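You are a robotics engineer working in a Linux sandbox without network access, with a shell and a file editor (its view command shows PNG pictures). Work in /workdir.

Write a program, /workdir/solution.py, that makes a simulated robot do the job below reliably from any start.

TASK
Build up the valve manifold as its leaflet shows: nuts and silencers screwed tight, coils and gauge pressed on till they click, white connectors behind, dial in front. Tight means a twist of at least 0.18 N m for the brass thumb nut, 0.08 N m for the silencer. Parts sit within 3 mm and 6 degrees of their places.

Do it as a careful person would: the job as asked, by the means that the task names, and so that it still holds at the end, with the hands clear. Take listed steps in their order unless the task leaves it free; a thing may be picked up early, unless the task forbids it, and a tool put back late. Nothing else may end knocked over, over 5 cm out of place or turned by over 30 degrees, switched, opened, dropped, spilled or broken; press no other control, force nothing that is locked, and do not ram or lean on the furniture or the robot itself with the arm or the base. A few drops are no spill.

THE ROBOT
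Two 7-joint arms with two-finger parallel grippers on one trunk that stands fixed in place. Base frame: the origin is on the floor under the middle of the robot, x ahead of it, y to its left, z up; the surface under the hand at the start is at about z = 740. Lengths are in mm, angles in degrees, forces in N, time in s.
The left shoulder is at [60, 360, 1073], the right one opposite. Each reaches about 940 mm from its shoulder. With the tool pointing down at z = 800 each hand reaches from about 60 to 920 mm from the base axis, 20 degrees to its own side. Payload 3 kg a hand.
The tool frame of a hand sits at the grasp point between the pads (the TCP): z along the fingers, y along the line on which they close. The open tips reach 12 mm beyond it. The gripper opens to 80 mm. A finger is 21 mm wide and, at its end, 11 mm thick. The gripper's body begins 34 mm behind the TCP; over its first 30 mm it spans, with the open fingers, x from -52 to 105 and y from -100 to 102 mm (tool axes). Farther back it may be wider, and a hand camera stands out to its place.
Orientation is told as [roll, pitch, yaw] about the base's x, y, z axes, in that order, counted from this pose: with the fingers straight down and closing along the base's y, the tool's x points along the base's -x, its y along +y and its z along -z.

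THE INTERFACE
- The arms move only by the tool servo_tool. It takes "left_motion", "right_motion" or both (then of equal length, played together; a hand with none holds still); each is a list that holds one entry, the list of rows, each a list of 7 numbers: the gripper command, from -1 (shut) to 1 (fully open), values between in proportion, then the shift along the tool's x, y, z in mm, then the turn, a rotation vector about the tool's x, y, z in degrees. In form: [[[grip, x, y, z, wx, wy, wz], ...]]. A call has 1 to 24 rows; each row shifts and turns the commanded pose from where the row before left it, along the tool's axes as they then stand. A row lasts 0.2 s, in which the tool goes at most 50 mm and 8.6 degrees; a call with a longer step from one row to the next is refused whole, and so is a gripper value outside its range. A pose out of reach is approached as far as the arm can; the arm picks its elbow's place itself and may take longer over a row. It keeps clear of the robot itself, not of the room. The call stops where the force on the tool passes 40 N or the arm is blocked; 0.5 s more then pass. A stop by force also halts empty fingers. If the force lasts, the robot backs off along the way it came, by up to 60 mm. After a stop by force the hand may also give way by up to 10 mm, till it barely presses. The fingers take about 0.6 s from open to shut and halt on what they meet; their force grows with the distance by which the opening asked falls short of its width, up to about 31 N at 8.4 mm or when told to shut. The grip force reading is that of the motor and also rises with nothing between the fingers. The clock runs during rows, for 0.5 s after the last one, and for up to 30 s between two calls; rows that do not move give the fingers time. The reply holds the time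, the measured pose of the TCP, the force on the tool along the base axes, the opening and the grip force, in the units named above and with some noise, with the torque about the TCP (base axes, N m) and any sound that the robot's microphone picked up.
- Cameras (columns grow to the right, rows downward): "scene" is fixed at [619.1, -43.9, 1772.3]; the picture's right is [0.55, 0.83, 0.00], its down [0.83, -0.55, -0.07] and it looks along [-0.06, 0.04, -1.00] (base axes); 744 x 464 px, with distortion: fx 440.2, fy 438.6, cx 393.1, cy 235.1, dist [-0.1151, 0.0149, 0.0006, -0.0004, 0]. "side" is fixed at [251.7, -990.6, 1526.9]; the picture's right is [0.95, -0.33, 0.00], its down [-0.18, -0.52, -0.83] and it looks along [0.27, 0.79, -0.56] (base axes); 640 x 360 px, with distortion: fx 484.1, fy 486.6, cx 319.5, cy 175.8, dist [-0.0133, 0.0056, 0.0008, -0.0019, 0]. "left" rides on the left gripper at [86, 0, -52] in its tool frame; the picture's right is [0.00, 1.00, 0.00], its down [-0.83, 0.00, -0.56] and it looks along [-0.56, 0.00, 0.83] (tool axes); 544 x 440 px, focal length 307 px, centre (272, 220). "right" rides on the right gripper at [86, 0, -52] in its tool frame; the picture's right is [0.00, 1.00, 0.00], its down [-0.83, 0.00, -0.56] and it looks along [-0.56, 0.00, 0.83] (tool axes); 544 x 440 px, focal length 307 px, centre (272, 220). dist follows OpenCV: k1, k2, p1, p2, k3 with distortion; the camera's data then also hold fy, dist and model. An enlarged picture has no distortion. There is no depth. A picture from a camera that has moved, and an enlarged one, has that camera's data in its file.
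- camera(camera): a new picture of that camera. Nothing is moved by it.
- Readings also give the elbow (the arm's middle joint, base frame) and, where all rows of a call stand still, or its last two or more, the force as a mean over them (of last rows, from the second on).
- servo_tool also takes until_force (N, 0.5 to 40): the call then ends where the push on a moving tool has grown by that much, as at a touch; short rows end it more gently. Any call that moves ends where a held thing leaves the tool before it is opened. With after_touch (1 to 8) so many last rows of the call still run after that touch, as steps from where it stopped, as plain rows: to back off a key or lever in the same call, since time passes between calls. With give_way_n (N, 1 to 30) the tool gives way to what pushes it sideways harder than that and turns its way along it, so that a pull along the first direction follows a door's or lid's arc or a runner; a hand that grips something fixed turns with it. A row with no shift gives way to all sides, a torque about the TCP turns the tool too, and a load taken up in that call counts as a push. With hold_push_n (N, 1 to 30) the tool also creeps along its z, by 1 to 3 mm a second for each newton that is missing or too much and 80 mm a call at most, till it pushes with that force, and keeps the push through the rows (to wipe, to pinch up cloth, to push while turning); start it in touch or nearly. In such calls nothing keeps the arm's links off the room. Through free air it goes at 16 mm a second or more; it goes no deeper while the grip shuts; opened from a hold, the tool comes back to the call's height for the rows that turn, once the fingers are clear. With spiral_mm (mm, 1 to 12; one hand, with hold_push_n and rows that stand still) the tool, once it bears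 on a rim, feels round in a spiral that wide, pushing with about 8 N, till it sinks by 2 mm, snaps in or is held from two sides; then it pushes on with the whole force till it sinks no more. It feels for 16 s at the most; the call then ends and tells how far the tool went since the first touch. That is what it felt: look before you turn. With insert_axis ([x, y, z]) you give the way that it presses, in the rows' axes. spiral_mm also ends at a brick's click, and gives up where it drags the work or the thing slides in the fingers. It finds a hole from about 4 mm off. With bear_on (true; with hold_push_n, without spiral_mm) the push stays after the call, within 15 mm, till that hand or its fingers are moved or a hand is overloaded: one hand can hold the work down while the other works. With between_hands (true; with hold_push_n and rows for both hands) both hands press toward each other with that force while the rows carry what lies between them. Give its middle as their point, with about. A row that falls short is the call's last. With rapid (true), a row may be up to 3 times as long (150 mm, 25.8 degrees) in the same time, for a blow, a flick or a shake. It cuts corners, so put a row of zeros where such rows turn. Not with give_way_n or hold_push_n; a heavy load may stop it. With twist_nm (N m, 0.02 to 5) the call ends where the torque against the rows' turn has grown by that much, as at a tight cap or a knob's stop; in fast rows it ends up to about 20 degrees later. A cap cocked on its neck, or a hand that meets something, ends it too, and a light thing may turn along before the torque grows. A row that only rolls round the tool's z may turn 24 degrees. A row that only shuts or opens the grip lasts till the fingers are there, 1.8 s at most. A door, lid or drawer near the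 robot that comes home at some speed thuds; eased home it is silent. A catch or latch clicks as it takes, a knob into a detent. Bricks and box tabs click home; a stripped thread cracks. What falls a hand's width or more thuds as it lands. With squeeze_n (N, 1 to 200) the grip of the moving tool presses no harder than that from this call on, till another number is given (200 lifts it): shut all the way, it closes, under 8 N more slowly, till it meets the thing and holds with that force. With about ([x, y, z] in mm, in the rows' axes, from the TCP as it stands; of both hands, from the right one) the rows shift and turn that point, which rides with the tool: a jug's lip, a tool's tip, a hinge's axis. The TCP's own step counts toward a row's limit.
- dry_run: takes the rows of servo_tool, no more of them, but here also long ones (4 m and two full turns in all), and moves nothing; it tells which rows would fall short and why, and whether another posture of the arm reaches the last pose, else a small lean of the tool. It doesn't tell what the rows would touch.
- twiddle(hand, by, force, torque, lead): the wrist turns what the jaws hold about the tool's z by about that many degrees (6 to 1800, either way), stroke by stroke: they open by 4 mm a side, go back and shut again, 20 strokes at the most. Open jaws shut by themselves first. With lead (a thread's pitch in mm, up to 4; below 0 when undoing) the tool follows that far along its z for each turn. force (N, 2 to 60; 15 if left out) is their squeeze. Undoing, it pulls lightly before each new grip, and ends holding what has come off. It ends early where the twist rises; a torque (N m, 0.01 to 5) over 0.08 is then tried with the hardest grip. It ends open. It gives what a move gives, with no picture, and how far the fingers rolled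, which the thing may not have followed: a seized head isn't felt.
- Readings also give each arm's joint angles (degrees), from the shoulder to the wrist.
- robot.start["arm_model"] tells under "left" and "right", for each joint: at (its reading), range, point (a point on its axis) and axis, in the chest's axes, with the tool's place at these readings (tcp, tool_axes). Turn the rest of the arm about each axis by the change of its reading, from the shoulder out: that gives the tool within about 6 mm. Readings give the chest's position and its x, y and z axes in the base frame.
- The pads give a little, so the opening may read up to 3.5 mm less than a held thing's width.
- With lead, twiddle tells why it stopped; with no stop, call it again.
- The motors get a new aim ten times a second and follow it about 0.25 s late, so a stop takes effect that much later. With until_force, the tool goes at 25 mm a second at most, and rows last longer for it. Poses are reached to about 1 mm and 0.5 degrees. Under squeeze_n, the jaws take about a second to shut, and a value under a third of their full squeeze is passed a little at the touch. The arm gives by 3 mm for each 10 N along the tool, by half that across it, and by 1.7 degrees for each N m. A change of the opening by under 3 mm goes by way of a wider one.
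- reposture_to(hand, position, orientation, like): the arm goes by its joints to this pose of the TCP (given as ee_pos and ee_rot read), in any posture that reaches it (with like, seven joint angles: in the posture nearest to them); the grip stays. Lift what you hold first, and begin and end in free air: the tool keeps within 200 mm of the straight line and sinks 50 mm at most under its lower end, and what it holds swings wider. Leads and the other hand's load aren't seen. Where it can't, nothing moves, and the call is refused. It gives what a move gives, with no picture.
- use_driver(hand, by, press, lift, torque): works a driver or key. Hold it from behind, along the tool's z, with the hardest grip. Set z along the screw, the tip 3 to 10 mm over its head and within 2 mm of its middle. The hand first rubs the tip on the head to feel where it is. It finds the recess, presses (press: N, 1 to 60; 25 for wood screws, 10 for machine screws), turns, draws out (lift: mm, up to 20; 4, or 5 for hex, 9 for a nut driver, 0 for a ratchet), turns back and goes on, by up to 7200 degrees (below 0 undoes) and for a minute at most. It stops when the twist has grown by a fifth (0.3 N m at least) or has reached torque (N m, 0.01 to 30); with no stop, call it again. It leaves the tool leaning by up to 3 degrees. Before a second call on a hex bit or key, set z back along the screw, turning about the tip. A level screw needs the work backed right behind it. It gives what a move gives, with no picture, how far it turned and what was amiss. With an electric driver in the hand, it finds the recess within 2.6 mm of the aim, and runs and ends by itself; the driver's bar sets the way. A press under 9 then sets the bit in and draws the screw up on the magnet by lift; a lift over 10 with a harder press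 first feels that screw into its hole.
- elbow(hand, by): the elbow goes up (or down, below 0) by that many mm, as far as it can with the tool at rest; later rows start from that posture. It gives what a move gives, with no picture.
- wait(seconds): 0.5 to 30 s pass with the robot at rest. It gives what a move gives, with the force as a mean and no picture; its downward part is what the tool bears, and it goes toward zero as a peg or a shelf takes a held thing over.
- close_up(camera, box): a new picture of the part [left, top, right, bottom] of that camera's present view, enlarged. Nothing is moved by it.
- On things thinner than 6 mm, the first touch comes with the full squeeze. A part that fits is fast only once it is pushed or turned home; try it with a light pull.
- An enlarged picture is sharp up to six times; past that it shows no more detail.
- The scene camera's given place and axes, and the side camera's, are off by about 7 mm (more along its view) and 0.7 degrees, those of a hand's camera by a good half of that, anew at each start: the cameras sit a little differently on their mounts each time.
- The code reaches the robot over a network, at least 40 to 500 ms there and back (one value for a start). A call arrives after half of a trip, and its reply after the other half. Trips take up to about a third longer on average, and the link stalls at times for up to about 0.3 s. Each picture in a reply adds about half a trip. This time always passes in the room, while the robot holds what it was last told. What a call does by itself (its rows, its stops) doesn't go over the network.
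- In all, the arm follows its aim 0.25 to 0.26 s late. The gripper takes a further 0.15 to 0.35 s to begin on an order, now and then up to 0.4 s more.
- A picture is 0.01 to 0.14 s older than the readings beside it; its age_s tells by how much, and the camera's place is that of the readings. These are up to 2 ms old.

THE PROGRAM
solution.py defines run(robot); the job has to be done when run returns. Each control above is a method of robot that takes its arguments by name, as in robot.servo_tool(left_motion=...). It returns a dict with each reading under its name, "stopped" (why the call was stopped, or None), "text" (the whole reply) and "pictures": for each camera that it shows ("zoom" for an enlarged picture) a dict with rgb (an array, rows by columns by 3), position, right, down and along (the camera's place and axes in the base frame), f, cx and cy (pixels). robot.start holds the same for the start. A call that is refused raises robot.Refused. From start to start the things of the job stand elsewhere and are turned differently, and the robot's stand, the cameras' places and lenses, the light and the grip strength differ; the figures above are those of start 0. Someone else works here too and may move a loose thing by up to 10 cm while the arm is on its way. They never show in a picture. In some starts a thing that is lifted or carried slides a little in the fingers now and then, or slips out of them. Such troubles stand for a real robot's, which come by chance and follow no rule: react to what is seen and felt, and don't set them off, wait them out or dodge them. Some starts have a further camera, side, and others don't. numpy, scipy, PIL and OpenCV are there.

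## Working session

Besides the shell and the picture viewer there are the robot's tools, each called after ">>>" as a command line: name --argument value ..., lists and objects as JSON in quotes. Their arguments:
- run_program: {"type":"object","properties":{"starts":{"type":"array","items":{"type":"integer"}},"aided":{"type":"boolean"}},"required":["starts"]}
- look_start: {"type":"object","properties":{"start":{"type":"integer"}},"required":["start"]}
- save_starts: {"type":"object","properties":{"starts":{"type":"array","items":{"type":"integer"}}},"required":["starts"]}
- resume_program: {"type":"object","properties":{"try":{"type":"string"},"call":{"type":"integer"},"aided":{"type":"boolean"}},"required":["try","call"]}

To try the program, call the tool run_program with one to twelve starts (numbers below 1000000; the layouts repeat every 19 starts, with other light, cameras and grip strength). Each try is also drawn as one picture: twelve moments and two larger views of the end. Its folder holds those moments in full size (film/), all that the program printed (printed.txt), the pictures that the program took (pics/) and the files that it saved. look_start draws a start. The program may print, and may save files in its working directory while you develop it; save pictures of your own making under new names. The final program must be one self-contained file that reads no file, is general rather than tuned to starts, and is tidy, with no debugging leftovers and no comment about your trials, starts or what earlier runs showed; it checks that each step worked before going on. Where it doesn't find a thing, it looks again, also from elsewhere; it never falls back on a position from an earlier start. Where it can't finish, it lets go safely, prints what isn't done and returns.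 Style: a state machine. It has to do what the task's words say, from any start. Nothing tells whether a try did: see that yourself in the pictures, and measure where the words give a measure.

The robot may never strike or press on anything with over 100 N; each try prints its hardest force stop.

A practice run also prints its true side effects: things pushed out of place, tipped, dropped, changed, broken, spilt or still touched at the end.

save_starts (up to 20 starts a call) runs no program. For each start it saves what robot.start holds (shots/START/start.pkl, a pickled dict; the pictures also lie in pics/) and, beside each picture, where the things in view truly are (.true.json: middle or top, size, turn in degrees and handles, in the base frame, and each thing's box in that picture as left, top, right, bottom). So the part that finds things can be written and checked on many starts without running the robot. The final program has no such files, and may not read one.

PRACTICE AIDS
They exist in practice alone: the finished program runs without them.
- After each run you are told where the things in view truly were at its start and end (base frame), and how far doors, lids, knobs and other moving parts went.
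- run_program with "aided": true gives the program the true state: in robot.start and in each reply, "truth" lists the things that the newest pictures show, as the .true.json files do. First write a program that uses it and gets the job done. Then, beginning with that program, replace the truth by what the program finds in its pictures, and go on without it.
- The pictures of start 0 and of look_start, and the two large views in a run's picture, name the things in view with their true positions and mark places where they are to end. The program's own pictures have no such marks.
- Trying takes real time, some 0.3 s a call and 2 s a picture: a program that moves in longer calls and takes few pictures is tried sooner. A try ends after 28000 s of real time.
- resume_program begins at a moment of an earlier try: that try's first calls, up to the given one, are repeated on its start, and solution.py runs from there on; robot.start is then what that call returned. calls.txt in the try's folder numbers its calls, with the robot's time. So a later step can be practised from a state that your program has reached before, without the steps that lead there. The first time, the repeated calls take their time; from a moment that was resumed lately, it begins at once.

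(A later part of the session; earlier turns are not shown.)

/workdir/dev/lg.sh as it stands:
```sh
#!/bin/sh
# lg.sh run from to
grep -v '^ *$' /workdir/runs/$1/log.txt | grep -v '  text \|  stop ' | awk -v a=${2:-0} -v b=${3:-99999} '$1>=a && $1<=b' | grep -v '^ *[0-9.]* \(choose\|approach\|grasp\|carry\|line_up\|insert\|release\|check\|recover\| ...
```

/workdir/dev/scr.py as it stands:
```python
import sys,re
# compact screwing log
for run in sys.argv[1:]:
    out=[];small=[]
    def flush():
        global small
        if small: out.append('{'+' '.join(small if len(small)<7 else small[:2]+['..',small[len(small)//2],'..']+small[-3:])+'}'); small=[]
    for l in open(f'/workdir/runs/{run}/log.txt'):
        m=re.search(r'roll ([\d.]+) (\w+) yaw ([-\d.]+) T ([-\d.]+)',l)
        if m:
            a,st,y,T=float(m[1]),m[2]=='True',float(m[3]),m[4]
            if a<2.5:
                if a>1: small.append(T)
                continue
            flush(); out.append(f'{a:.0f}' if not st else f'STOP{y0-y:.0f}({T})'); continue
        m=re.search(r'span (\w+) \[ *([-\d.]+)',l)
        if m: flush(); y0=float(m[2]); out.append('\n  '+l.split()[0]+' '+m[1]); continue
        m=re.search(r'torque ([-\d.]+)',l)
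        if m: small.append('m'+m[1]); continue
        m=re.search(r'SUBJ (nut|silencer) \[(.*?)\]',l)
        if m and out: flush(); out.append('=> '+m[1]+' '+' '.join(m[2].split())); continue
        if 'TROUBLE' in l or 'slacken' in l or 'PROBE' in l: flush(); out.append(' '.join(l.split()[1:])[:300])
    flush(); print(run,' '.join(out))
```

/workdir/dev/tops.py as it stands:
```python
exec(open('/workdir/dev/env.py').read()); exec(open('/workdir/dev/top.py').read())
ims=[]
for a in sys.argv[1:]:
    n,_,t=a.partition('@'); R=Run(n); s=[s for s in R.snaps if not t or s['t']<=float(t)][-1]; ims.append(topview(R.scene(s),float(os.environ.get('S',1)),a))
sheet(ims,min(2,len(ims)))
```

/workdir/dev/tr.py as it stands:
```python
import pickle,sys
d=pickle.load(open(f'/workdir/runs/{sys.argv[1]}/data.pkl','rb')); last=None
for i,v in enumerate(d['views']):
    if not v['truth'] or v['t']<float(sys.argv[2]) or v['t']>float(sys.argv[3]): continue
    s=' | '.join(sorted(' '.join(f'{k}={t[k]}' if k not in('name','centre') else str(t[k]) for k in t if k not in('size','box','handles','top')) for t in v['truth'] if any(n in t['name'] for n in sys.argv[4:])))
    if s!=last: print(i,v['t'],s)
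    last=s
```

>>> run_program --starts '[1,5,7,12,14,18]' --aided true

```text
start 1: the program ran to its end; ended at 2485 s after 1173 calls; force stops 0; side effects: none; picture: runs/027_start1/film.png
truly, at the start (base frame, mm): valve gasket middle [536.0, 88.0, 741.0], turned -37.0 degrees; valve gasket middle [715.0, 249.0, 741.0], turned 101.0 degrees; valve gasket middle [687.0, 160.0, 741.0], turned 45.0 degrees; valve gasket middle [703.0, -68.0, 749.0], turned -128.0 degrees; blue valve middle [786.0, -262.0, 761.0], turned -99.0 degrees; yellow valve middle [775.0, -210.0, 761.0], turned -86.0 degrees; red valve middle [775.0, -165.0, 761.0], turned -92.0 degrees; blanking block middle [541.0, -85.0, 752.0], turned -147.0 degrees; clamp bar middle [699.0, 17.0, 744.0], turned -92.0 degrees; solenoid coil middle [703.0, -146.0, 752.0], turned -85.0 degrees; solenoid coil middle [674.0, -199.0, 752.0], turned -96.0 degrees; solenoid coil middle [656.0, -260.0, 752.0], turned -77.0 degrees; brass thumb nut middle [570.0, 200.0, 747.0], turned 63.0 degrees; silencer middle [780.0, -45.0, 773.0], turned 0.0 degrees; brass thumb nut middle [605.0, -264.0, 747.0], turned -15.0 degrees; silencer middle [776.0, -134.0, 758.0], turned 67.0 degrees
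truly, at the end (base frame, mm): valve gasket middle [609.0, -52.0, 773.0], turned 90.0 degrees; valve gasket middle [610.0, 55.0, 773.0], turned 90.0 degrees; valve gasket middle [610.0, -15.0, 773.0], turned -90.0 degrees; valve gasket middle [610.0, 20.0, 773.0], turned -90.0 degrees; blue valve middle [610.0, 55.0, 796.0], turned -90.0 degrees; yellow valve middle [610.0, 21.0, 796.0], turned -90.0 degrees; red valve middle [609.0, -52.0, 796.0], turned -90.0 degrees; blanking block middle [610.0, -16.0, 786.0], turned -90.0 degrees; clamp bar middle [595.0, 2.0, 802.0], turned -90.0 degrees; solenoid coil middle [628.0, 55.0, 811.0], turned -90.0 degrees; solenoid coil middle [628.0, 21.0, 811.0], turned -90.0 degrees; solenoid coil middle [627.0, -52.0, 811.0], turned -90.0 degrees; brass thumb nut middle [594.0, -84.0, 814.0], turned 55.0 degrees; silencer middle [622.0, -122.0, 785.0], turned 70.0 degrees; brass thumb nut middle [594.0, 88.0, 814.0], turned -96.0 degrees; silencer middle [622.0, -168.0, 785.0], turned 59.0 degrees
340 grasp: the fingers missed the gasket
1870 start_screwing: the fingers met something on their way down
PROBE nut [-0.08, -0.0, 0.06, 0.1, 0.13, 0.11, 0.06, 0.07, -0.01, 0.05] 
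PROBE nut [-0.02, -0.02, -0.09, -0.06, 0.01, 0.11, 0.15, 0.07, 0.08, 0.07] 
the manifold is built up

start 5: the program ran to its end; ended at 922 s after 277 calls; force stops 0; side effects: none; picture: runs/027_start5/film.png
truly, at the start (base frame, mm): valve gasket middle [702.0, 48.0, 749.0], turned 83.0 degrees; valve gasket middle [630.0, 180.0, 741.0], turned -10.0 degrees; valve gasket middle [818.0, 33.0, 744.0], turned -171.0 degrees; valve gasket middle [719.0, 91.0, 745.0], turned -29.0 degrees; blue valve middle [802.0, -375.0, 761.0], turned -87.0 degrees; yellow valve middle [675.0, -185.0, 761.0], turned -91.0 degrees; red valve middle [779.0, -281.0, 761.0], turned 60.0 degrees; blanking block middle [683.0, -118.0, 752.0], turned 109.0 degrees; clamp bar middle [689.0, 84.0, 744.0], turned 96.0 degrees; solenoid coil middle [686.0, -249.0, 752.0], turned -82.0 degrees; solenoid coil middle [714.0, -294.0, 752.0], turned 106.0 degrees; solenoid coil middle [600.0, -326.0, 752.0], turned -69.0 degrees; brass thumb nut middle [627.0, 116.0, 747.0], turned 28.0 degrees; silencer middle [780.0, -145.0, 773.0], turned 0.0 degrees; brass thumb nut middle [651.0, -318.0, 748.0], turned 79.0 degrees; silencer middle [820.0, -232.0, 751.0], turned 163.0 degrees
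truly, at the end (base frame, mm): valve gasket middle [611.0, -80.0, 773.0], turned -90.0 degrees; valve gasket middle [610.0, -44.0, 773.0], turned -88.0 degrees; valve gasket middle [818.0, 33.0, 744.0], turned -171.0 degrees; valve gasket middle [610.0, -116.0, 773.0], turned -90.0 degrees; blue valve middle [802.0, -375.0, 761.0], turned -87.0 degrees; yellow valve middle [675.0, -185.0, 761.0], turned -91.0 degrees; red valve middle [779.0, -281.0, 761.0], turned 60.0 degrees; blanking block middle [683.0, -118.0, 752.0], turned 109.0 degrees; clamp bar middle [689.0, 84.0, 744.0], turned 96.0 degrees; solenoid coil middle [686.0, -249.0, 752.0], turned -82.0 degrees; solenoid coil middle [714.0, -294.0, 752.0], turned 106.0 degrees; solenoid coil middle [600.0, -326.0, 752.0], turned -69.0 degrees; brass thumb nut middle [627.0, 116.0, 747.0], turned 28.0 degrees; silencer middle [780.0, -145.0, 773.0], turned 0.0 degrees; brass thumb nut middle [651.0, -318.0, 748.0], turned 79.0 degrees; silencer middle [820.0, -232.0, 751.0], turned 163.0 degrees
762 grasp: the fingers met something on their way down
828 grasp: the fingers met something on their way down
895 grasp: the fingers met something on their way down
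not done: the gasket at [  0. -54.   0.] on the manifold
not done: the blue valve at [ 0. 54.  2.] on the manifold
not done: the yellow valve at [ 0. 18.  2.] on the manifold
not done: the block at [  0. -18.   2.] on the manifold
not done: the red valve at [  0. -54.   2.] on the manifold
not done: the bar at [-16.   0.  26.] on the manifold
not done: the nut at [-16.  86.  34.] on the manifold
not done: the nut at [-16. -86.  34.] on the manifold
not done: the coil at [14. 54. 26.] on the manifold
not done: the coil at [14. 18. 26.] on the manifold
not done: the coil at [ 14. -54.  26.] on the manifold
not done: the gauge at [  8. 127.   0.] on the manifold
not done: the silencer at [  12. -124.    0.] on the manifold
not done: the silencer at [  12. -170.    0.] on the manifold

start 7: the program ran to its end; ended at 3048 s after 1346 calls; force stops 0; side effects: none; picture: runs/027_start7/film.png
truly, at the start (base frame, mm): valve gasket middle [731.0, -37.0, 744.0], turned 36.0 degrees; valve gasket middle [696.0, -142.0, 746.0], turned -124.0 degrees; valve gasket middle [698.0, 36.0, 746.0], turned -52.0 degrees; valve gasket middle [679.0, 132.0, 741.0], turned -97.0 degrees; blue valve middle [770.0, -370.0, 761.0], turned -46.0 degrees; yellow valve middle [765.0, -305.0, 761.0], turned -88.0 degrees; red valve middle [764.0, -260.0, 761.0], turned -85.0 degrees; blanking block middle [542.0, -181.0, 752.0], turned -52.0 degrees; clamp bar middle [666.0, -34.0, 744.0], turned -89.0 degrees; solenoid coil middle [688.0, -216.0, 752.0], turned -119.0 degrees; solenoid coil middle [698.0, -305.0, 752.0], turned -80.0 degrees; solenoid coil middle [687.0, -361.0, 752.0], turned -65.0 degrees; brass thumb nut middle [591.0, 78.0, 748.0],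 turned -54.0 degrees; silencer middle [780.0, -145.0, 773.0], turned 0.0 degrees; brass thumb nut middle [609.0, -373.0, 747.0], turned -18.0 degrees; silencer middle [780.0, -197.0, 773.0], turned 0.0 degrees
truly, at the end (base frame, mm): valve gasket middle [610.0, -151.0, 773.0], turned -90.0 degrees; valve gasket middle [610.0, -115.0, 773.0], turned 90.0 degrees; valve gasket middle [610.0, -80.0, 773.0], turned -90.0 degrees; valve gasket middle [609.0, -43.0, 773.0], turned -90.0 degrees; blue valve middle [610.0, -44.0, 796.0], turned -90.0 degrees; yellow valve middle [610.0, -80.0, 796.0], turned -90.0 degrees; red valve middle [610.0, -152.0, 796.0], turned -90.0 degrees; blanking block middle [611.0, -115.0, 786.0], turned -90.0 degrees; clamp bar middle [594.0, -98.0, 802.0], turned -89.0 degrees; solenoid coil middle [628.0, -152.0, 810.0], turned -90.0 degrees; solenoid coil middle [628.0, -44.0, 811.0], turned -90.0 degrees; solenoid coil middle [628.0, -81.0, 811.0], turned -90.0 degrees; brass thumb nut middle [594.0, -12.0, 814.0], turned -57.0 degrees; silencer middle [622.0, -268.0, 785.0], turned 33.0 degrees; brass thumb nut middle [594.0, -184.0, 813.0], turned -71.0 degrees; silencer middle [622.0, -222.0, 785.0], turned -41.0 degrees
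198 grasp: the fingers missed the gasket
567 approach: the gasket is not where it was expected
780 carry: the right hand did not get to [ 761. -305.  872.]
1064 approach: the bar is not where it was expected
1101 approach: the bar is not where it was expected
2339 start_screwing: the fingers did not get round the silencer
2369 start_screwing: the fingers met something on their way down
2454 start_screwing: the fingers did not get round the silencer
PROBE nut [0.08, 0.09, 0.08, 0.02, 0.03, -0.01, 0.07, 0.07, 0.11, 0.11] 
PROBE nut [0.08, 0.05, 0.05, 0.02, -0.0, -0.05, 0.08, 0.1, 0.08, 0.1] 
the manifold is built up

start 12: the program ran to its end; ended at 1230 s after 381 calls; force stops 0; side effects: none; picture: runs/027_start12/film.png
truly, at the start (base frame, mm): valve gasket middle [741.0, 67.0, 753.0], turned -156.0 degrees; valve gasket middle [657.0, 107.0, 747.0], turned 109.0 degrees; valve gasket middle [542.0, -54.0, 741.0], turned 38.0 degrees; valve gasket middle [799.0, 10.0, 745.0], turned -7.0 degrees; blue valve middle [754.0, -364.0, 761.0], turned -66.0 degrees; yellow valve middle [795.0, -303.0, 761.0], turned -110.0 degrees; red valve middle [759.0, -257.0, 761.0], turned -86.0 degrees; blanking block middle [556.0, -143.0, 752.0], turned 1.0 degrees; clamp bar middle [679.0, 75.0, 744.0], turned -83.0 degrees; solenoid coil middle [671.0, -228.0, 752.0], turned -97.0 degrees; solenoid coil middle [670.0, -274.0, 752.0], turned -65.0 degrees; solenoid coil middle [673.0, -337.0, 752.0], turned 131.0 degrees; brass thumb nut middle [625.0, 155.0, 747.0], turned -23.0 degrees; silencer middle [763.0, -145.0, 773.0], turned 0.0 degrees; brass thumb nut middle [577.0, -331.0, 747.0], turned 110.0 degrees; silencer middle [763.0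, -197.0, 773.0], turned 0.0 degrees
truly, at the end (base frame, mm): valve gasket middle [611.0, -81.0, 773.0], turned 90.0 degrees; valve gasket middle [609.0, -44.0, 773.0], turned 90.0 degrees; valve gasket middle [609.0, -116.0, 773.0], turned -91.0 degrees; valve gasket middle [820.0, 88.0, 744.0], turned -3.0 degrees; blue valve middle [754.0, -364.0, 761.0], turned -66.0 degrees; yellow valve middle [795.0, -303.0, 761.0], turned -110.0 degrees; red valve middle [759.0, -257.0, 761.0], turned -86.0 degrees; blanking block middle [556.0, -143.0, 752.0], turned 1.0 degrees; clamp bar middle [679.0, 74.0, 744.0], turned -83.0 degrees; solenoid coil middle [671.0, -228.0, 752.0], turned -97.0 degrees; solenoid coil middle [670.0, -274.0, 752.0], turned -65.0 degrees; solenoid coil middle [673.0, -337.0, 752.0], turned 131.0 degrees; brass thumb nut middle [625.0, 155.0, 747.0], turned -23.0 degrees; silencer middle [784.0, -76.0, 773.0], turned 2.0 degrees; brass thumb nut middle [577.0, -331.0, 747.0], turned 110.0 degrees; silencer middle [785.0, -128.0, 773.0], turned 2.0 degrees
197 grasp: the fingers missed the gasket
570 approach: the gasket is not where it was expected
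801 slide: the fingers met something on their way down
873 slide: the fingers met something on their way down
1062 slide: the fingers met something on their way down
1119 grasp: the fingers met something on their way down
not done: the gasket at [  0. -54.   0.] on the manifold
not done: the blue valve at [-0. 54.  2.] on the manifold
not done: the yellow valve at [ 0. 18.  2.] on the manifold
not done: the block at [  0. -18.   2.] on the manifold
not done: the red valve at [  0. -54.   2.] on the manifold
not done: the bar at [-16.   0.  26.] on the manifold
not done: the nut at [-16.  86.  34.] on the manifold
not done: the nut at [-16. -86.  34.] on the manifold
not done: the coil at [14. 54. 26.] on the manifold
not done: the coil at [14. 18. 26.] on the manifold
not done: the coil at [ 14. -54.  26.] on the manifold
not done: the gauge at [  8. 127.   0.] on the manifold
not done: the silencer at [  12. -124.    0.] on the manifold
not done: the silencer at [  12. -170.    0.] on the manifold

start 14: the program ran to its end; ended at 1158 s after 321 calls; force stops 1, the hardest at 40 N; side effects: none; picture: runs/027_start14/film.png
truly, at the start (base frame, mm): valve gasket middle [849.0, 61.0, 752.0], turned 123.0 degrees; valve gasket middle [708.0, 93.0, 741.0], turned -1.0 degrees; valve gasket middle [653.0, 217.0, 741.0], turned -170.0 degrees; valve gasket middle [606.0, 156.0, 741.0], turned -92.0 degrees; blue valve middle [823.0, -320.0, 761.0], turned -99.0 degrees; yellow valve middle [813.0, -260.0, 761.0], turned -84.0 degrees; red valve middle [839.0, -193.0, 761.0], turned -88.0 degrees; blanking block middle [707.0, 211.0, 752.0], turned -17.0 degrees; clamp bar middle [595.0, 161.0, 746.0], turned 96.0 degrees; solenoid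 coil middle [745.0, -153.0, 752.0], turned -4.0 degrees; solenoid coil middle [725.0, -236.0, 752.0], turned -58.0 degrees; solenoid coil middle [753.0, -283.0, 752.0], turned -92.0 degrees; brass thumb nut middle [744.0, 110.0, 747.0], turned -19.0 degrees; silencer middle [830.0, -95.0, 773.0], turned 0.0 degrees; brass thumb nut middle [649.0, -266.0, 748.0], turned -169.0 degrees; silencer middle [830.0, -147.0, 773.0], turned 0.0 degrees
truly, at the end (base frame, mm): valve gasket middle [836.0, 65.0, 752.0], turned 92.0 degrees; valve gasket middle [660.0, -30.0, 773.0], turned -90.0 degrees; valve gasket middle [661.0, 5.0, 773.0], turned -90.0 degrees; valve gasket middle [661.0, -66.0, 773.0], turned -91.0 degrees; blue valve middle [823.0, -320.0, 761.0], turned -99.0 degrees; yellow valve middle [813.0, -260.0, 761.0], turned -84.0 degrees; red valve middle [839.0, -193.0, 761.0], turned -88.0 degrees; blanking block middle [707.0, 211.0, 752.0], turned -17.0 degrees; clamp bar middle [671.0, -338.0, 744.0], turned 0.0 degrees; solenoid coil middle [745.0, -153.0, 752.0], turned -4.0 degrees; solenoid coil middle [725.0, -236.0, 752.0], turned -58.0 degrees; solenoid coil middle [753.0, -283.0, 752.0], turned -92.0 degrees; brass thumb nut middle [744.0, 110.0, 747.0], turned -19.0 degrees; silencer middle [826.0, -93.0, 773.0], turned 2.0 degrees; brass thumb nut middle [649.0, -266.0, 748.0], turned -169.0 degrees; silencer middle [828.0, -145.0, 773.0], turned 2.0 degrees
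not done: the gasket at [  0. -54.   0.] on the manifold
not done: the blue valve at [ 0. 54.  2.] on the manifold
not done: the yellow valve at [ 0. 18.  2.] on the manifold
not done: the block at [  0. -18.   2.] on the manifold
not done: the red valve at [  0. -54.   2.] on the manifold
not done: the bar at [-16.   0.  26.] on the manifold
not done: the nut at [-16.  86.  34.] on the manifold
not done: the nut at [-16. -86.  34.] on the manifold
not done: the coil at [14. 54. 26.] on the manifold
not done: the coil at [14. 18. 26.] on the manifold
not done: the coil at [ 14. -54.  26.] on the manifold
not done: the gauge at [  8. 127.   0.] on the manifold
not done: the silencer at [  12. -124.    0.] on the manifold
not done: the silencer at [  12. -170.    0.] on the manifold

start 18: the program ran to its end; ended at 3183 s after 1378 calls; force stops 0; side effects: none; picture: runs/027_start18/film.png
truly, at the start (base frame, mm): valve gasket middle [743.0, 272.0, 741.0], turned -52.0 degrees; valve gasket middle [812.0, 100.0, 753.0], turned -177.0 degrees; valve gasket middle [708.0, 132.0, 748.0], turned 75.0 degrees; valve gasket middle [602.0, 281.0, 741.0], turned 161.0 degrees; blue valve middle [795.0, -245.0, 761.0], turned -93.0 degrees; yellow valve middle [761.0, -191.0, 761.0], turned -91.0 degrees; red valve middle [785.0, -143.0, 761.0], turned -100.0 degrees; blanking block middle [554.0, 129.0, 752.0], turned 176.0 degrees; clamp bar middle [696.0, 128.0, 744.0], turned -89.0 degrees; solenoid coil middle [662.0, -115.0, 752.0], turned 23.0 degrees; solenoid coil middle [711.0, -89.0, 752.0], turned -99.0 degrees; solenoid coil middle [689.0, -173.0, 752.0], turned -114.0 degrees; brass thumb nut middle [639.0, 217.0, 747.0],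 turned 4.0 degrees; silencer middle [787.0, -32.0, 773.0], turned -1.0 degrees; brass thumb nut middle [630.0, -240.0, 747.0], turned 2.0 degrees; silencer middle [786.0, -84.0, 773.0], turned -1.0 degrees
truly, at the end (base frame, mm): valve gasket middle [610.0, -15.0, 773.0], turned 90.0 degrees; valve gasket middle [611.0, -51.0, 773.0], turned 90.0 degrees; valve gasket middle [610.0, 57.0, 773.0], turned 90.0 degrees; valve gasket middle [610.0, 20.0, 773.0], turned 92.0 degrees; blue valve middle [611.0, 56.0, 796.0], turned -90.0 degrees; yellow valve middle [611.0, 21.0, 796.0], turned -90.0 degrees; red valve middle [610.0, -51.0, 796.0], turned -90.0 degrees; blanking block middle [610.0, -16.0, 786.0], turned 89.0 degrees; clamp bar middle [594.0, 1.0, 802.0], turned -89.0 degrees; solenoid coil middle [628.0, -51.0, 810.0], turned -90.0 degrees; solenoid coil middle [629.0, 20.0, 811.0], turned -91.0 degrees; solenoid coil middle [629.0, 56.0, 811.0], turned -90.0 degrees; brass thumb nut middle [594.0, 88.0, 814.0], turned -28.0 degrees; silencer middle [622.0, -168.0, 785.0], turned 44.0 degrees; brass thumb nut middle [594.0, -84.0, 813.0], turned -177.0 degrees; silencer middle [622.0, -122.0, 785.0], turned 103.0 degrees
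255 grasp: the fingers met something on their way down
524 grasp: the fingers met something on their way down
574 grasp: the fingers met something on their way down
629 grasp: the fingers met something on their way down
1015 grasp: the fingers did not get round the red valve
1148 approach: the bar is not where it was expected
1220 grasp: the fingers did not get round the bar
1957 grasp: the fingers met something on their way down
2455 start_screwing: the fingers did not get round the silencer
2485 start_screwing: the fingers did not get round the silencer
2563 start_screwing: the fingers did not get round the silencer
2650 start_screwing: the fingers met something on their way down
PROBE nut [0.12, 0.13, 0.14, 0.12, 0.06, 0.08, 0.05, 0.06, -0.06, -0.03] 
PROBE nut [0.06, -0.0, -0.01, 0.06, 0.09, 0.14, 0.11, 0.13, 0.11, 0.13] 
the manifold is built up
```

```bash
cd /workdir; python dev/scr.py 027_start1 027_start7 027_start18 | cut -c1-700
```

```text
027_start1 TROUBLE grasp the fingers missed the gasket 
  1038.3 right 280 280 280 280 280 280 280 146 
  1163.2 left 280 280 280 280 280 280 280 280 STOP41(0.04) slacken 100 
  1307.5 right STOP61(0.08) {m-0.008} 3 9 3 3 3 3 3 3 3 3 9 9 3 3 3 3 3 3 3 9 3 3 3 3 3 3 3 9 9 3 3 9 9 9 
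  1384.2 left STOP20(0.06) {m-0.022} 3 9 9 9 9 3 9 3 3 9 9 3 3 3 3 9 9 9 3 3 3 3 3 3 3 3 9 3 3 3 3 3 3 3 3 9 3 3 3 3 3 3 3 3 9 9 3 3 3 3 9 9 3 3 3 9 9 3 3 3 3 STOP4(0.11) {m-0.01} 3 3 3 3 3 3 3 9 3 3 3 3 3 3 3 9 9 TROUBLE start_screwing the fingers met something on their way down 
  1907.1 right 120 120 120 120 120 120 120 120 STOP111(0.02) {m-0.023 0.02} 4 {0.07 0.09 .. 0.09 .. 0.13 0.17 0.19} 
  2202.4 right 280 280 280 STOP236(0.08) {m0.005 0.11 .. 0.12 .. 0.19 0.3 m0.002} 2 {m-0.08} 2 {m0.0} 2 {m0.062} 2 {m0.102} 2 {m0.135} 2 {m0.108} 2 {m0.065} 2 {m0.075} 2 {m-0.012} 2 {m0.053} PROBE nut [(2.9, -0.08), (5.0, -0.0), (7.4, 0.06), (9.9, 0.1), (12.4, 0.13), (15.1, 0.11), (17.5, 0.06), (20.0, 0.07), (22.4, -0.01), (25.1, 0.05)] {m0.003} 2 {m-0.013} 2 {m-0.022} 2 {m-0.09} 2 {m-0.06} 2 {m0.015} 2 {m0.115} 2 {m0.15} 2 {m0.068} 2 {m0.088} 2 {m0.075} PROBE nut [(2.4, -0.02), (5.1, -0.02), (7.7, -0.09), (9.9, -0.06), (12.3, 0.01), (14.7, 0.11), (17.0, 0.15), (19.7, 0.07), (22.0, 0.08), (24.8, 0.07)]
027_start7 TROUBLE grasp the fingers missed the gasket TROUBLE approach the gasket is not where it was expected TROUBLE carry the right hand did not get to [ 761. -305. 872.] TROUBLE approach the bar is not where it was expected TROUBLE approach the bar is not where it was expected 
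  1572.1 right 280 280 280 280 280 280 152 
  1685.0 right 280 280 280 280 280 280 280 280 STOP34(0.03) slacken 100 
  1831.4 right 280 STOP143(-0.06) {m-0.01} 3 9 3 9 9 9 9 9 3 9 9 3 9 3 3 3 3 3 3 3 9 3 9 3 3 3 3 3 3 3 3 3 3 9 3 3 3 3 3 9 9 3 3 3 3 3 3 3 9 3 3 3 3 3 3 3 3 9 3 
  1946.7 right STOP1(0.11) {m-0.02} 3 3 3 3 3 3 3 3 3 3 3 3 3 3 3 9 3 3 3 3 3 3 3 9 3 TROUBLE start_screwing the fingers did not get round the silencer TROUBLE start_screwing the fingers met something on their way down TROUBLE start_screwing the fingers did not get round the silencer 
  2544.4 right 120 120 120 120 120 120 120 120 STOP0(0.02) {m-0.008 0.02} 4 4 4 4 4 4 4 4 4 4 4 4 4 4 4 4 4 4 4 4 4 4 4 4 4 4 4 4 {0.05 0.03} 4 4 STOP3(0.09) {m-0.178 0.15 0.11} 
  2779.1 right 280 280 280 STOP228(0.0) {m0.005 0.13 .. 0.1 .. 0.29 0.29 m-0.015} 2 {m0.065} 2 {m0.07} 2 {m0.065} 2 {m0.008} 2 {m0.012} 2 {m-0.02} 2 {m0.053} 2 {m0.05} 2 {m0.092} 2 {m0.098} PROBE nut [(2.4, 0.08), (4.9, 0.09), (7.5, 0.08), (10.0, 0.02), (12.7, 0.03), (15.2, -0.01), (17.4, 0.07), (20.0, 0.07), (22.5, 0.11), (24.9, 0.11)] {m0.0} 2 {m0.082} 2 {m0.053} 2 {m0.048} 2 {m0.02} 2 {m-0.002} 2 {m-0.048} 2 {m0.08} 2 {m0.095} 2 {m0.083} 2 {m0.102} PROBE nut [(2.4, 0.08), (4.8, 0.05), (7.5, 0.05), (10.0, 0.02), (12.5, -0.0), (14.8, -0.05), (17.3, 0.08), (19.6, 0.1), (22.1, 0.08), (24.7, 0.1)]
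027_start18 TROUBLE grasp the fingers met something on their way down TROUBLE grasp the fingers met something on their way down TROUBLE grasp the fingers met something on their way down TROUBLE grasp the fingers met something on their way down TROUBLE grasp the fingers did not get round the red valve TROUBLE approach the bar is not where it was expected TROUBLE grasp the fingers did not get round the bar 
  1459.8 right 280 280 280 280 280 280 52 
  1561.0 left 280 280 280 280 280 280 280 280 STOP61(0.0) slacken 100 
  1707.2 right 280 STOP193(0.01) {m0.008} 3 9 9 9 9 9 9 9 3 9 9 9 9 3 3 3 3 3 3 3 3 3 3 3 3 
  1790.2 left STOP4(0.01) {m0.012} 3 9 9 9 3 3 3 3 3 3 3 3 3 3 3 3 3 9 9 3 3 3 3 3 9 3 3 3 3 3 TROUBLE grasp the fingers met something on their way down TROUBLE start_screwing the fingers did not get round the silencer TROUBLE start_screwing the fingers did not get round the silencer TROUBLE start_screwing the fingers did not get round the silencer TROUBLE start_screwing the fingers met something on their way down 
  2731.8 right 120 120 120 120 120 120 120 120 120 STOP7(-0.03) {m-0.143 0.09 0.14} 
  2915.7 right 280 280 280 STOP230(0.05) {m0.005 0.13 0.12 0.26 0.29 m-0.015} 2 {m0.103} 2 {m0.112} 2 {m0.128} 2 {m0.105} 2 {m0.045} 2 {m0.068} 2 {m0.035} 2 {m0.042} 2 {m-0.073} 2 {m-0.048} PROBE nut [(2.4, 0.12), (4.7, 0.13), (7.3, 0.14), (9.7, 0.12), (12.5, 0.06), (14.9, 0.08), (17.5, 0.05), (20.2, 0.06), (22.3, -0.06), (25.1, -0.03)] {m0.005} 2 {m0.06} 2 {m0.002} 2 {m-0.002} 2 {m0.068} 2 {m0.095} 2 {m0.14} 2 {m0.115} 2 {m0.138} 2 {m0.11} 2 {m0.132} PROBE nut [(2.5, 0.06), (5.1, -0.0), (7.5, -0.01), (9.9, 0.06), (12.2, 0.09), (14.7, 0.14), (17.2, 0.11), (19.7, 0.13), (22.4, 0.11), (24.5, 0.13)]
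```

```bash
cd /workdir; dev/lg.sh 027_start18 1700 1850 | cut -c1-100 | grep -v joints; dev/lg.sh 027_start18 3000 3200 | cut -c1-100 | head -40;  python dev/tr.py 027_start18 1400 3300 nut | cut -c1-200
```

```text
1707.2 span right [212. -68.]
1711.3 grip 0 {'squeeze_n': 12} -> 24.5 10.8 [ 0.4 -0.3 -0.4]
1714.9 roll 280.0 False yaw -67.7 T 0.0 [-0.2 0.3 0.1]
1724.0 grip 0 {'squeeze_n': 12} -> 25.2 11.1 [ 0.2 -0.5 0.3]
1728.3 roll 280.0 True yaw 18.7 T 0.01 [-0.1 0.8 -0.3]
1728.3 tighten
1738.3 torque 0.008
1740.0 grip 0 {'squeeze_n': 200} -> 24.9 30.0 [-1.4 2.3 0.4]
1740.8 roll 2.9 False yaw 209.2 T 0.07 [ 2.7 2.6 -0.3]
1741.6 roll 8.6 False yaw 200.9 T 0.03 [ 1.2 2.9 -0.2]
1742.5 roll 8.6 False yaw 192.2 T 0.05 [ 2.7 2.3 -0.1]
1743.4 roll 8.6 False yaw 183.4 T 0.06 [2.4 3.5 2.1]
1744.2 roll 8.6 False yaw 174.9 T 0.06 [ 2.2 -0.5 -0.8]
1745.0 roll 8.6 False yaw 166.0 T 0.04 [2.6 1.9 1.8]
1745.8 roll 8.6 False yaw 157.5 T 0.09 [ 1.3 -0.7 1.8]
1746.7 roll 8.6 False yaw 149.2 T 0.12 [1.1 0.2 1.1]
1747.5 roll 2.9 False yaw 146.1 T 0.1 [-0.3 -1.2 2.4]
1748.3 roll 8.6 False yaw 137.5 T 0.02 [-0.9 1.4 4. ]
1749.1 roll 8.6 False yaw 128.6 T 0.05 [ 2.6 -1.5 2.3]
1749.9 roll 8.6 False yaw 120.2 T 0.11 [0.6 0. 1.9]
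1750.7 roll 8.6 False yaw 111.7 T 0.16 [ 0.5 -1.2 1.9]
1751.5 roll 2.9 False yaw 108.8 T 0.13 [-1.4 0.5 3. ]
1752.3 roll 2.9 False yaw 106.0 T 0.2 [2.6 1.1 2.1]
1753.2 roll 2.9 False yaw 103.1 T 0.15 [1. 0.9 2.5]
1754.0 roll 2.9 False yaw 100.4 T 0.24 [0.6 0.3 2.5]
1754.8 roll 2.9 False yaw 97.4 T 0.2 [0.4 2. 0.2]
1755.6 roll 2.9 False yaw 94.3 T 0.25 [0.8 0.7 0. ]
1756.4 roll 2.9 False yaw 91.8 T 0.21 [ 0.3 -0.8 -0.5]
1757.3 roll 2.9 False yaw 88.9 T 0.23 [ 0.4 1. -0.4]
1758.1 roll 2.9 False yaw 86.2 T 0.24 [-1.3 -0.1 2.5]
1758.9 roll 2.9 False yaw 83.2 T 0.27 [ 1.3 0.1 -0.1]
1759.7 roll 2.9 False yaw 80.4 T 0.26 [ 0.6 -0.4 0.2]
1760.5 roll 2.9 False yaw 77.4 T 0.36 [-0.5 0.5 0.8]
1760.5 end_pass
1773.1 SUBJ nut [-15.92 -85.94 33.94] r[ -0. -0. -92.7] d [ 0.08 0.06 -0.06] 92.7 a 0.6 v [128, 129]
1773.1 start_screwing
1790.2 span left [ 68. -212.]
1792.2 roll 0.1 False yaw 68.1 T 0.01 [-0.4 1. 0. ]
1794.0 grip 0 {'squeeze_n': 12} -> 25.1 11.1 [ 0.1 -0.6 2. ]
1794.9 roll 280.0 True yaw 64.4 T 0.01 [ 1.4 -0.4 -0.1]
1794.9 tighten
1801.4 torque 0.012
1803.1 grip 0 {'squeeze_n': 200} -> 24.5 30.0 [ 0.7 -0.1 -0.4]
1803.9 roll 2.9 False yaw 65.4 T 0.08 [ 0.8 0.7 -0.3]
1804.8 roll 8.6 False yaw 56.5 T 0.08 [-0.9 -0.8 0.5]
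1805.7 roll 8.6 False yaw 48.2 T 0.08 [-1.2 -0.2 -0.5]
1806.5 roll 8.6 False yaw 39.7 T 0.13 [-0.6 -0.3 0.3]
1807.3 roll 2.9 False yaw 36.5 T 0.17 [-0.7 -0.6 0.2]
1808.1 roll 2.9 False yaw 33.9 T 0.22 [-0.8 1.3 1.4]
1808.9 roll 2.9 False yaw 31.2 T 0.18 [-1.9 1.7 1.4]
1809.7 roll 2.9 False yaw 28.1 T 0.23 [-0.6 0.5 -0.7]
1810.5 roll 2.9 False yaw 25.4 T 0.21 [-3. 1.9 0.3]
1811.3 roll 2.9 False yaw 22.7 T 0.19 [ 1.2 -1.6 -0.2]
1812.2 roll 2.9 False yaw 19.6 T 0.28 [0. 1.1 0.6]
1813.0 roll 2.9 False yaw 16.9 T 0.2 [-0.6 0.2 0. ]
1813.8 roll 2.9 False yaw 13.8 T 0.23 [-2.5 1.1 1.4]
1814.6 roll 2.9 False yaw 10.8 T 0.21 [-1.6 0.3 0.7]
1815.4 roll 2.9 False yaw 8.2 T 0.2 [ 0.6 1.1 -0.2]
1816.2 roll 2.9 False yaw 5.0 T 0.15 [-3. 3. 1.]
1817.0 roll 2.9 False yaw 2.2 T 0.11 [-1.4 4. -0.1]
1817.9 roll 8.6 False yaw -6.7 T 0.04 [-2.9 3.6 0.6]
1818.7 roll 8.6 False yaw -15.0 T 0.27 [-0.6 4. 0.2]
1819.5 roll 2.9 False yaw -17.7 T 0.21 [0.3 3.4 0.3]
1820.3 roll 2.9 False yaw -20.6 T 0.23 [ 0.2 3.2 -0.8]
1821.1 roll 2.9 False yaw -23.7 T 0.17 [1.5 3.7 1.6]
1821.9 roll 2.9 False yaw -26.4 T 0.22 [0.7 3.7 0.2]
1822.7 roll 2.9 False yaw -29.7 T 0.1 [-0.4 3.3 0.6]
1823.6 roll 8.6 False yaw -38.2 T 0.16 [0.5 2.1 3. ]
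1824.5 roll 2.9 False yaw -41.1 T 0.15 [ 0.3 1.2 -0.1]
1825.3 roll 2.9 False yaw -43.6 T 0.35 [ 2.2 1.9 -0.3]
1826.2 roll 2.9 False yaw -46.6 T 0.24 [1.8 2.6 0.4]
1827.0 roll 2.9 False yaw -49.4 T 0.27 [1. 4.2 0.5]
1827.8 roll 2.9 False yaw -52.3 T 0.25 [0.8 2.8 0.2]
1827.8 end_pass
1840.2 SUBJ nut [-16.16 85.78 34.02] r[ 0. 0. -93.8] d [-0.16 -0.22 0.02] 93.8 a 0.59 v [130, 131]
1840.2 11 coil right cost 0.4 w 22 32 G [-4. 0. 19.] r[ 0. 180. 0.] lean 0 0 out cpu 2.9
3013.4 finish
3034.4 torque -0.015
3036.0 grip 0 {'squeeze_n': 200} -> 24.2 30.1 [ 0.6 -0.9 0.5]
3036.8 roll 2.5 False yaw 15.8 T 0.31 [-0.3 0.5 0.7]
3040.9 torque 0.103
3041.7 roll 2.5 False yaw 13.6 T 0.31 [2.8 0.4 0.1]
3045.9 torque 0.112
3046.7 roll 2.5 False yaw 10.9 T 0.19 [-1.4 2.8 1.4]
3050.8 torque 0.128
3051.6 roll 2.5 False yaw 8.5 T 0.22 [-0.2 0.5 -0.7]
3055.6 torque 0.105
3056.4 roll 2.5 False yaw 5.6 T 0.19 [-2.7 1.4 -0.4]
3060.5 torque 0.045
3061.4 roll 2.5 False yaw 3.2 T 0.21 [-1.2 2.6 0.7]
3065.6 torque 0.068
3066.4 roll 2.5 False yaw 0.7 T 0.14 [-3.1 2.3 1. ]
3070.4 torque 0.035
3071.3 roll 2.5 False yaw -2.0 T 0.13 [ 0.8 4.2 -0.2]
3075.4 torque 0.042
3076.3 roll 2.5 False yaw -4.2 T 0.09 [-0.3 1.5 -0.3]
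3080.3 torque -0.073
3081.9 roll 2.5 False yaw -7.1 T -0.08 [-0.2 1.2 -1.1]
3086.0 torque -0.048
3086.0 PROBE nut [(2.4, 0.12), (4.7, 0.13), (7.3, 0.14), (9.7, 0.12), (12.5, 0.06), (14.9, 0.08), (1
3115.2 roll 0.3 False yaw 212.1 T 0.01 [0.2 0. 0. ]
3119.3 torque 0.005
3121.0 grip 0 {'squeeze_n': 200} -> 24.6 30.0 [-0.5 -0.1 -0.2]
3121.8 roll 2.5 False yaw 209.7 T 0.11 [-0.8 -0.4 -0.5]
3125.8 torque 0.06
3126.7 roll 2.5 False yaw 207.1 T 0.06 [ 1.1 -0.1 0.2]
3130.8 torque 0.002
3131.6 roll 2.5 False yaw 204.9 T 0.11 [-0.1 -0.3 0.5]
3135.6 torque -0.002
3136.4 roll 2.5 False yaw 202.4 T 0.18 [-1.7 -2.6 1.1]
3140.5 torque 0.068
3141.3 roll 2.5 False yaw 200.1 T 0.24 [ 0.4 -0.3 0.8]
3145.4 torque 0.095
3146.2 roll 2.5 False yaw 197.8 T 0.27 [-0.9 0.3 -0.6]
3150.3 torque 0.14
3151.1 roll 2.5 False yaw 195.3 T 0.28 [-0.5 -1.2 0.5]
121 1419.9 brass thumb nut [593.0, 87.0, 836.0] yaw=-31.0 tilt=0 foot_top_z=[829.0, 844.0] | brass thumb nut [594.0, -84.0, 820.0] yaw=-38.0 tilt=0 foot_top_z=[812.0, 827.0]
122 1434.9 brass thumb nut [594.0, -84.0, 820.0] yaw=-38.0 tilt=0 foot_top_z=[812.0, 827.0] | brass thumb nut [594.0, 88.0, 820.0] yaw=-30.0 tilt=0 foot_top_z=[812.0, 827.0]
124 1541.8 brass thumb nut [594.0, -84.0, 815.0] yaw=45.0 tilt=0 foot_top_z=[807.0, 822.0] | brass thumb nut [594.0, 88.0, 820.0] yaw=-30.0 tilt=0 foot_top_z=[812.0, 827.0]
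126 1682.0 brass thumb nut [594.0, -84.0, 815.0] yaw=45.0 tilt=0 foot_top_z=[807.0, 822.0] | brass thumb nut [594.0, 88.0, 814.0] yaw=2.0 tilt=0 foot_top_z=[807.0, 822.0]
128 1769.0 brass thumb nut [594.0, -84.0, 813.0] yaw=-174.0 tilt=0 foot_top_z=[806.0, 821.0] | brass thumb nut [594.0, 88.0, 814.0] yaw=2.0 tilt=0 foot_top_z=[807.0, 822.0]
130 1836.6 brass thumb nut [594.0, -84.0, 813.0] yaw=-174.0 tilt=0 foot_top_z=[806.0, 821.0] | brass thumb nut [594.0, 88.0, 814.0] yaw=-26.0 tilt=0 foot_top_z=[806.0, 822.0]
```

```bash
cd /workdir; dev/lg.sh 027_start18 2400 2890 | cut -c1-130 | grep -v 'joints\|also\|grip 0'; python dev/tr.py 027_start18 2400 3300 silencer | cut -c1-200;  grep -B3 'TROUBLE start_screwing' runs/027_start{1,7}/log.txt | grep feel | cut -c1-150
```

```text
2400.4 feel 3 False miss [-0.18 -0.09 -1.12] F [-0.4 0.5 0.3] w 31.7
2418.7 held d [-0.06 0.1 2.09] r [ 0.5 -0.1 0. ] a 0.39 v 172
2424.2 feel 4 True miss [-0.34 0.24 5.53] F [ 0.4 -0.3 -1.1] w 21.0
2424.2 at [-0.07 -0.34 4.03] r[ 0.1 -0.2 0.1] 
2438.1 SUBJ silencer [ 11.85 -123.26 3.54] r[ 0.9 -0.6 78.6] d [-0.13 0.51 0.54] 176.4 a 0.35 v [173, 174]
2438.1 start_screwing
2454.6 feel 4 True miss [0.05 0.34 6.93] F [-0.4 0. 0.8] w 27.8
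2454.6 TROUBLE start_screwing the fingers did not get round the silencer
2459.2 search
2470.0 stock 17 rack [153.82 -36.57 -12.82] r[ 0.2 -0.1 11.2] leaflet [232. 0. -32.] r[-0. 18. -0.] cpu 1 v [175, 176, 177]
2470.0 start_screwing
2485.0 feel 4 True miss [0.05 0.54 7.23] F [ 0. -0.2 1. ] w 27.8
2485.0 TROUBLE start_screwing the fingers did not get round the silencer
2489.6 survey
2520.2 stock 17 rack [153.7 -36.89 -12.85] r[ 0.2 -0.1 11.2] leaflet [232. 0. -32.] r[-0. 18. -0.] cpu 23 v [178, 179, 180, 181, 1
2520.2 start_screwing
2563.4 feel 4 True miss [-0.25 -0.46 7.23] F [-0.2 0.5 0.4] w 28.0
2563.4 TROUBLE start_screwing the fingers did not get round the silencer
2568.1 survey
2607.1 stock 17 rack [153.83 -36.67 -12.71] r[ 0.2 -0.1 11.3] leaflet [232. 0. -32.] r[-0. 18. -0.] cpu 22 v [186, 187, 188, 189, 
2607.1 start_screwing
2649.7 feel 4 True miss [-0.75 0.94 0.33] F [-0.6 -0.8 1.7] w 27.4
2649.7 TROUBLE start_screwing the fingers met something on their way down
2654.4 survey
2687.5 stock 17 rack [153.88 -36.74 -12.76] r[ 0.1 -0.1 11.2] leaflet [232. 0. -32.] r[-0. 18. -0.] cpu 23 v [194, 195, 196, 197, 
2687.5 start_screwing
2731.8 span right [188. 68.]
2737.7 roll 120.0 False yaw 67.7 T 0.01 [-1.6 2. 0.5]
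2746.2 roll 120.0 False yaw 68.0 T 0.0 [-2.1 1.4 0.6]
2754.3 roll 120.0 False yaw 67.4 T -0.03 [-0.8 4.1 -0.3]
2763.7 roll 120.0 False yaw 67.5 T -0.01 [ 0.1 0.6 -0.5]
2773.5 roll 120.0 False yaw 67.1 T 0.01 [ 1.6 2.9 -4.1]
2783.7 roll 120.0 False yaw 67.6 T 0.0 [ 1.8 6. -0.2]
2792.0 roll 120.0 False yaw 67.5 T -0.03 [2.4 2.7 0.3]
2800.9 roll 120.0 False yaw 67.3 T -0.01 [3.3 2.7 0.6]
2810.1 roll 120.0 False yaw 67.3 T 0.01 [4.5 4.3 0.4]
2818.5 roll 120.0 True yaw 180.8 T -0.03 [-0.2 0.4 -0.4]
2818.5 tighten
2825.7 torque -0.143
2828.3 roll 1.3 False yaw 187.3 T 0.09 [3.5 1.1 1.4]
2829.1 roll 1.3 False yaw 185.5 T 0.14 [3.8 1.9 1.7]
2829.1 end_pass
2842.3 SUBJ silencer [ 12.89 -124.51 0.01] r[-0. -0. -3.5] d [ 0.89 -0.51 0.01] 3.5 a 0.25 v [202, 203]
2842.3 16 silencer right cost 0.2 w 21.8 31.8 G [-0. 0. 18.] r[180. 0. 0.] lean 0 0 out cpu 2.1
2856.4 SUBJ silencer [154.69 -36.01 -12.76] r[ -0. 0. -153.9] d [ 0.15 0.25 -0.05] 99.1 a 0.38 v [204, 205]
2856.4 16 silencer right cost 0.2 w 21.8 31.8 G [-0. 0. 18.] r[180. 0. 0.] lean 0 0 out cpu 3.1
2869.0 feel 3 False miss [ 0.85 -0.02 0.38] F [-0.4 0.5 -0.4] w 32.0
2886.3 held d [-0.01 0.02 1.66] r [ 0.5 -0.2 0. ] a 0.4 v 206
172 2418.7 silencer [622.0, -123.0, 807.0] yaw=108.0 tilt=0 foot_top_z=[786.0, 828.0] | silencer [765.0, -35.0, 773.0] yaw=10.0 tilt=0 foot_top_z=[752.0, 794.0]
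173 2434.1 silencer [622.0, -122.0, 788.0] yaw=108.0 tilt=0 foot_top_z=[767.0, 809.0] | silencer [765.0, -35.0, 773.0] yaw=10.0 tilt=0 foot_top_z=[752.0, 794.0]
202 2837.9 silencer [622.0, -122.0, 785.0] yaw=103.0 tilt=0 foot_top_z=[764.0, 806.0] | silencer [765.0, -35.0, 773.0] yaw=10.0 tilt=0 foot_top_z=[752.0, 794.0]
206 2886.3 silencer [622.0, -122.0, 785.0] yaw=103.0 tilt=0 foot_top_z=[764.0, 806.0] | silencer [622.0, -168.0, 806.0] yaw=44.0 tilt=0 foot_top_z=[785.0, 827.0]
207 2900.6 silencer [622.0, -122.0, 785.0] yaw=103.0 tilt=0 foot_top_z=[764.0, 806.0] | silencer [622.0, -168.0, 788.0] yaw=44.0 tilt=0 foot_top_z=[767.0, 809.0]
209 2985.6 silencer [622.0, -122.0, 785.0] yaw=103.0 tilt=0 foot_top_z=[764.0, 806.0] | silencer [622.0, -168.0, 785.0] yaw=44.0 tilt=0 foot_top_z=[764.0, 806.0]
runs/027_start1/log.txt-1870.2     feel 4 True miss [0.42 0.68 0.54] F [-0.5  0.2  1.2] w 27.6
runs/027_start7/log.txt-2338.8     feel 4 True miss [0.   0.13 7.33] F [-0.4  0.2 -0.9] w 27.4
runs/027_start7/log.txt-2368.7     feel 4 True miss [-0.6  -0.07  0.43] F [ 0.1  0.  -0.2] w 28.1
runs/027_start7/log.txt-2453.7     feel 4 True miss [-0.7   0.53  7.43] F [ 0.8 -0.5  0.2] w 28.1
```

```bash
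cd /workdir; W=230 dev/lg.sh 027_start5 560 930 | grep -v 'joints\|also\|found'; python dev/tops.py 027_start5@900 027_start12@700 027_start14@700 027_start18@480
```

```text
 573.1 stock 17 rack [170.5 -47.4 -12. ] r[ 0.1 -0.1 -0.2] leaflet [234. 0. -32.] r[-0. 18. -0.] cpu 84 v [51, 52, 53, 54, 55, 56, 57, 58]
 573.1 search
 615.5 stock 17 rack [170.5 -47.4 -12. ] r[ 0.1 -0.1 -0.2] leaflet [234. 0. -32.] r[-0. 18. -0.] cpu 2 v [59, 60, 61]
 615.5 3 gasket left cost 11.8 w 56 66 G [-0. 2.41 14.14] r[-110.4 110.4 29.6] lean 19 30 out cpu 11.0
 638.7 SUBJ gasket [207.37 129.83 -28.32] r[11.1 9.7 98.1] d [0.07 0.04 0.1 ] 1.4 a 0.66 v [62, 63]
 638.7 survey
 695.6 stock 17 rack [170.35 -46.92 -12.16] r[ 0.2 -0.1 -0.1] leaflet [234. 0. -32.] r[-0. 18. -0.] cpu 49 v [64, 65, 66, 67, 68, 69, 70, 71]
 695.6 3 gasket left cost 14.7 w 56 66 G [-0. 1.55 15.64] r[-110.4 110.4 29.6] lean 20 30 out cpu 14.0
 751.1 SUBJ gasket [207.61 129.8 -28.4 ] r[11. 9.5 98.1] d [-1.03 -0.82 1.37] 2.5 a 0.65 v [72, 73]
 751.1 3 gasket left cost 16.2 w 56 66 G [-0. -0.09 14.14] r[-110.4 110.4 29.6] lean 17 30 out cpu 4.3
 761.6 feel 4 True miss [-5.56 -2.11 24.57] F [-0.3 0.7 -0.2] w 66.2
 761.6 TROUBLE grasp the fingers met something on their way down
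 766.4 search
 778.3 stock 17 rack [170.35 -46.92 -12.16] r[ 0.2 -0.1 -0.1] leaflet [234. 0. -32.] r[-0. 18. -0.] cpu 4 v [74, 75, 76]
 778.3 3 gasket left cost 15.7 w 56 66 G [-0. 2.41 14.14] r[-110.4 110.4 29.6] lean 18 30 ASIDE [-70. 222. -31.85] r[ 0. -0. 89.9] out cpu 41.8
 818.3 SUBJ gasket [207.53 129.75 -28.27] r[10.7 9.2 98.1] d [0.08 0.07 0.03] 0.4 a 0.64 v [77, 78]
 818.3 3 gasket left cost 15.0 w 56 66 G [-0. 2.41 14.14] r[-110.4 110.4 29.6] lean 18 30 ASIDE [-70. 222. -31.85] r[ 0. -0. 89.9] out cpu 3.6
 828.1 feel 4 True miss [-6.87 -1.44 24.66] F [-0.9 0.2 0.1] w 66.0
 828.1 TROUBLE grasp the fingers met something on their way down
 832.7 search
 844.6 stock 17 rack [170.35 -46.92 -12.16] r[ 0.2 -0.1 -0.1] leaflet [234. 0. -32.] r[-0. 18. -0.] cpu 5 v [79, 80, 81]
 844.6 3 gasket left cost 23.0 w 56 66 G [-0. 1.55 15.64] r[-110.4 110.4 29.6] lean 18 30 out cpu 45.3
 884.5 SUBJ gasket [207.5 129.81 -28.27] r[11.1 9.7 98.1] d [0.05 0.08 0.28] 1.2 a 0.64 v [82, 83]
 884.5 3 gasket left cost 26.1 w 56 66 G [-0. -0.09 14.14] r[-110.4 110.4 29.6] lean 17 30 out cpu 3.7
 895.3 feel 4 True miss [-7.41 -1.54 23.64] F [-0.3 0.9 0.8] w 66.1
 895.3 TROUBLE grasp the fingers met something on their way down
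 900.1 search
 912.0 stock 17 rack [170.35 -46.92 -12.16] r[ 0.2 -0.1 -0.1] leaflet [234. 0. -32.] r[-0. 18. -0.] cpu 3 v [84, 85, 86]
 912.0 finish
 921.8 END real 2098
```

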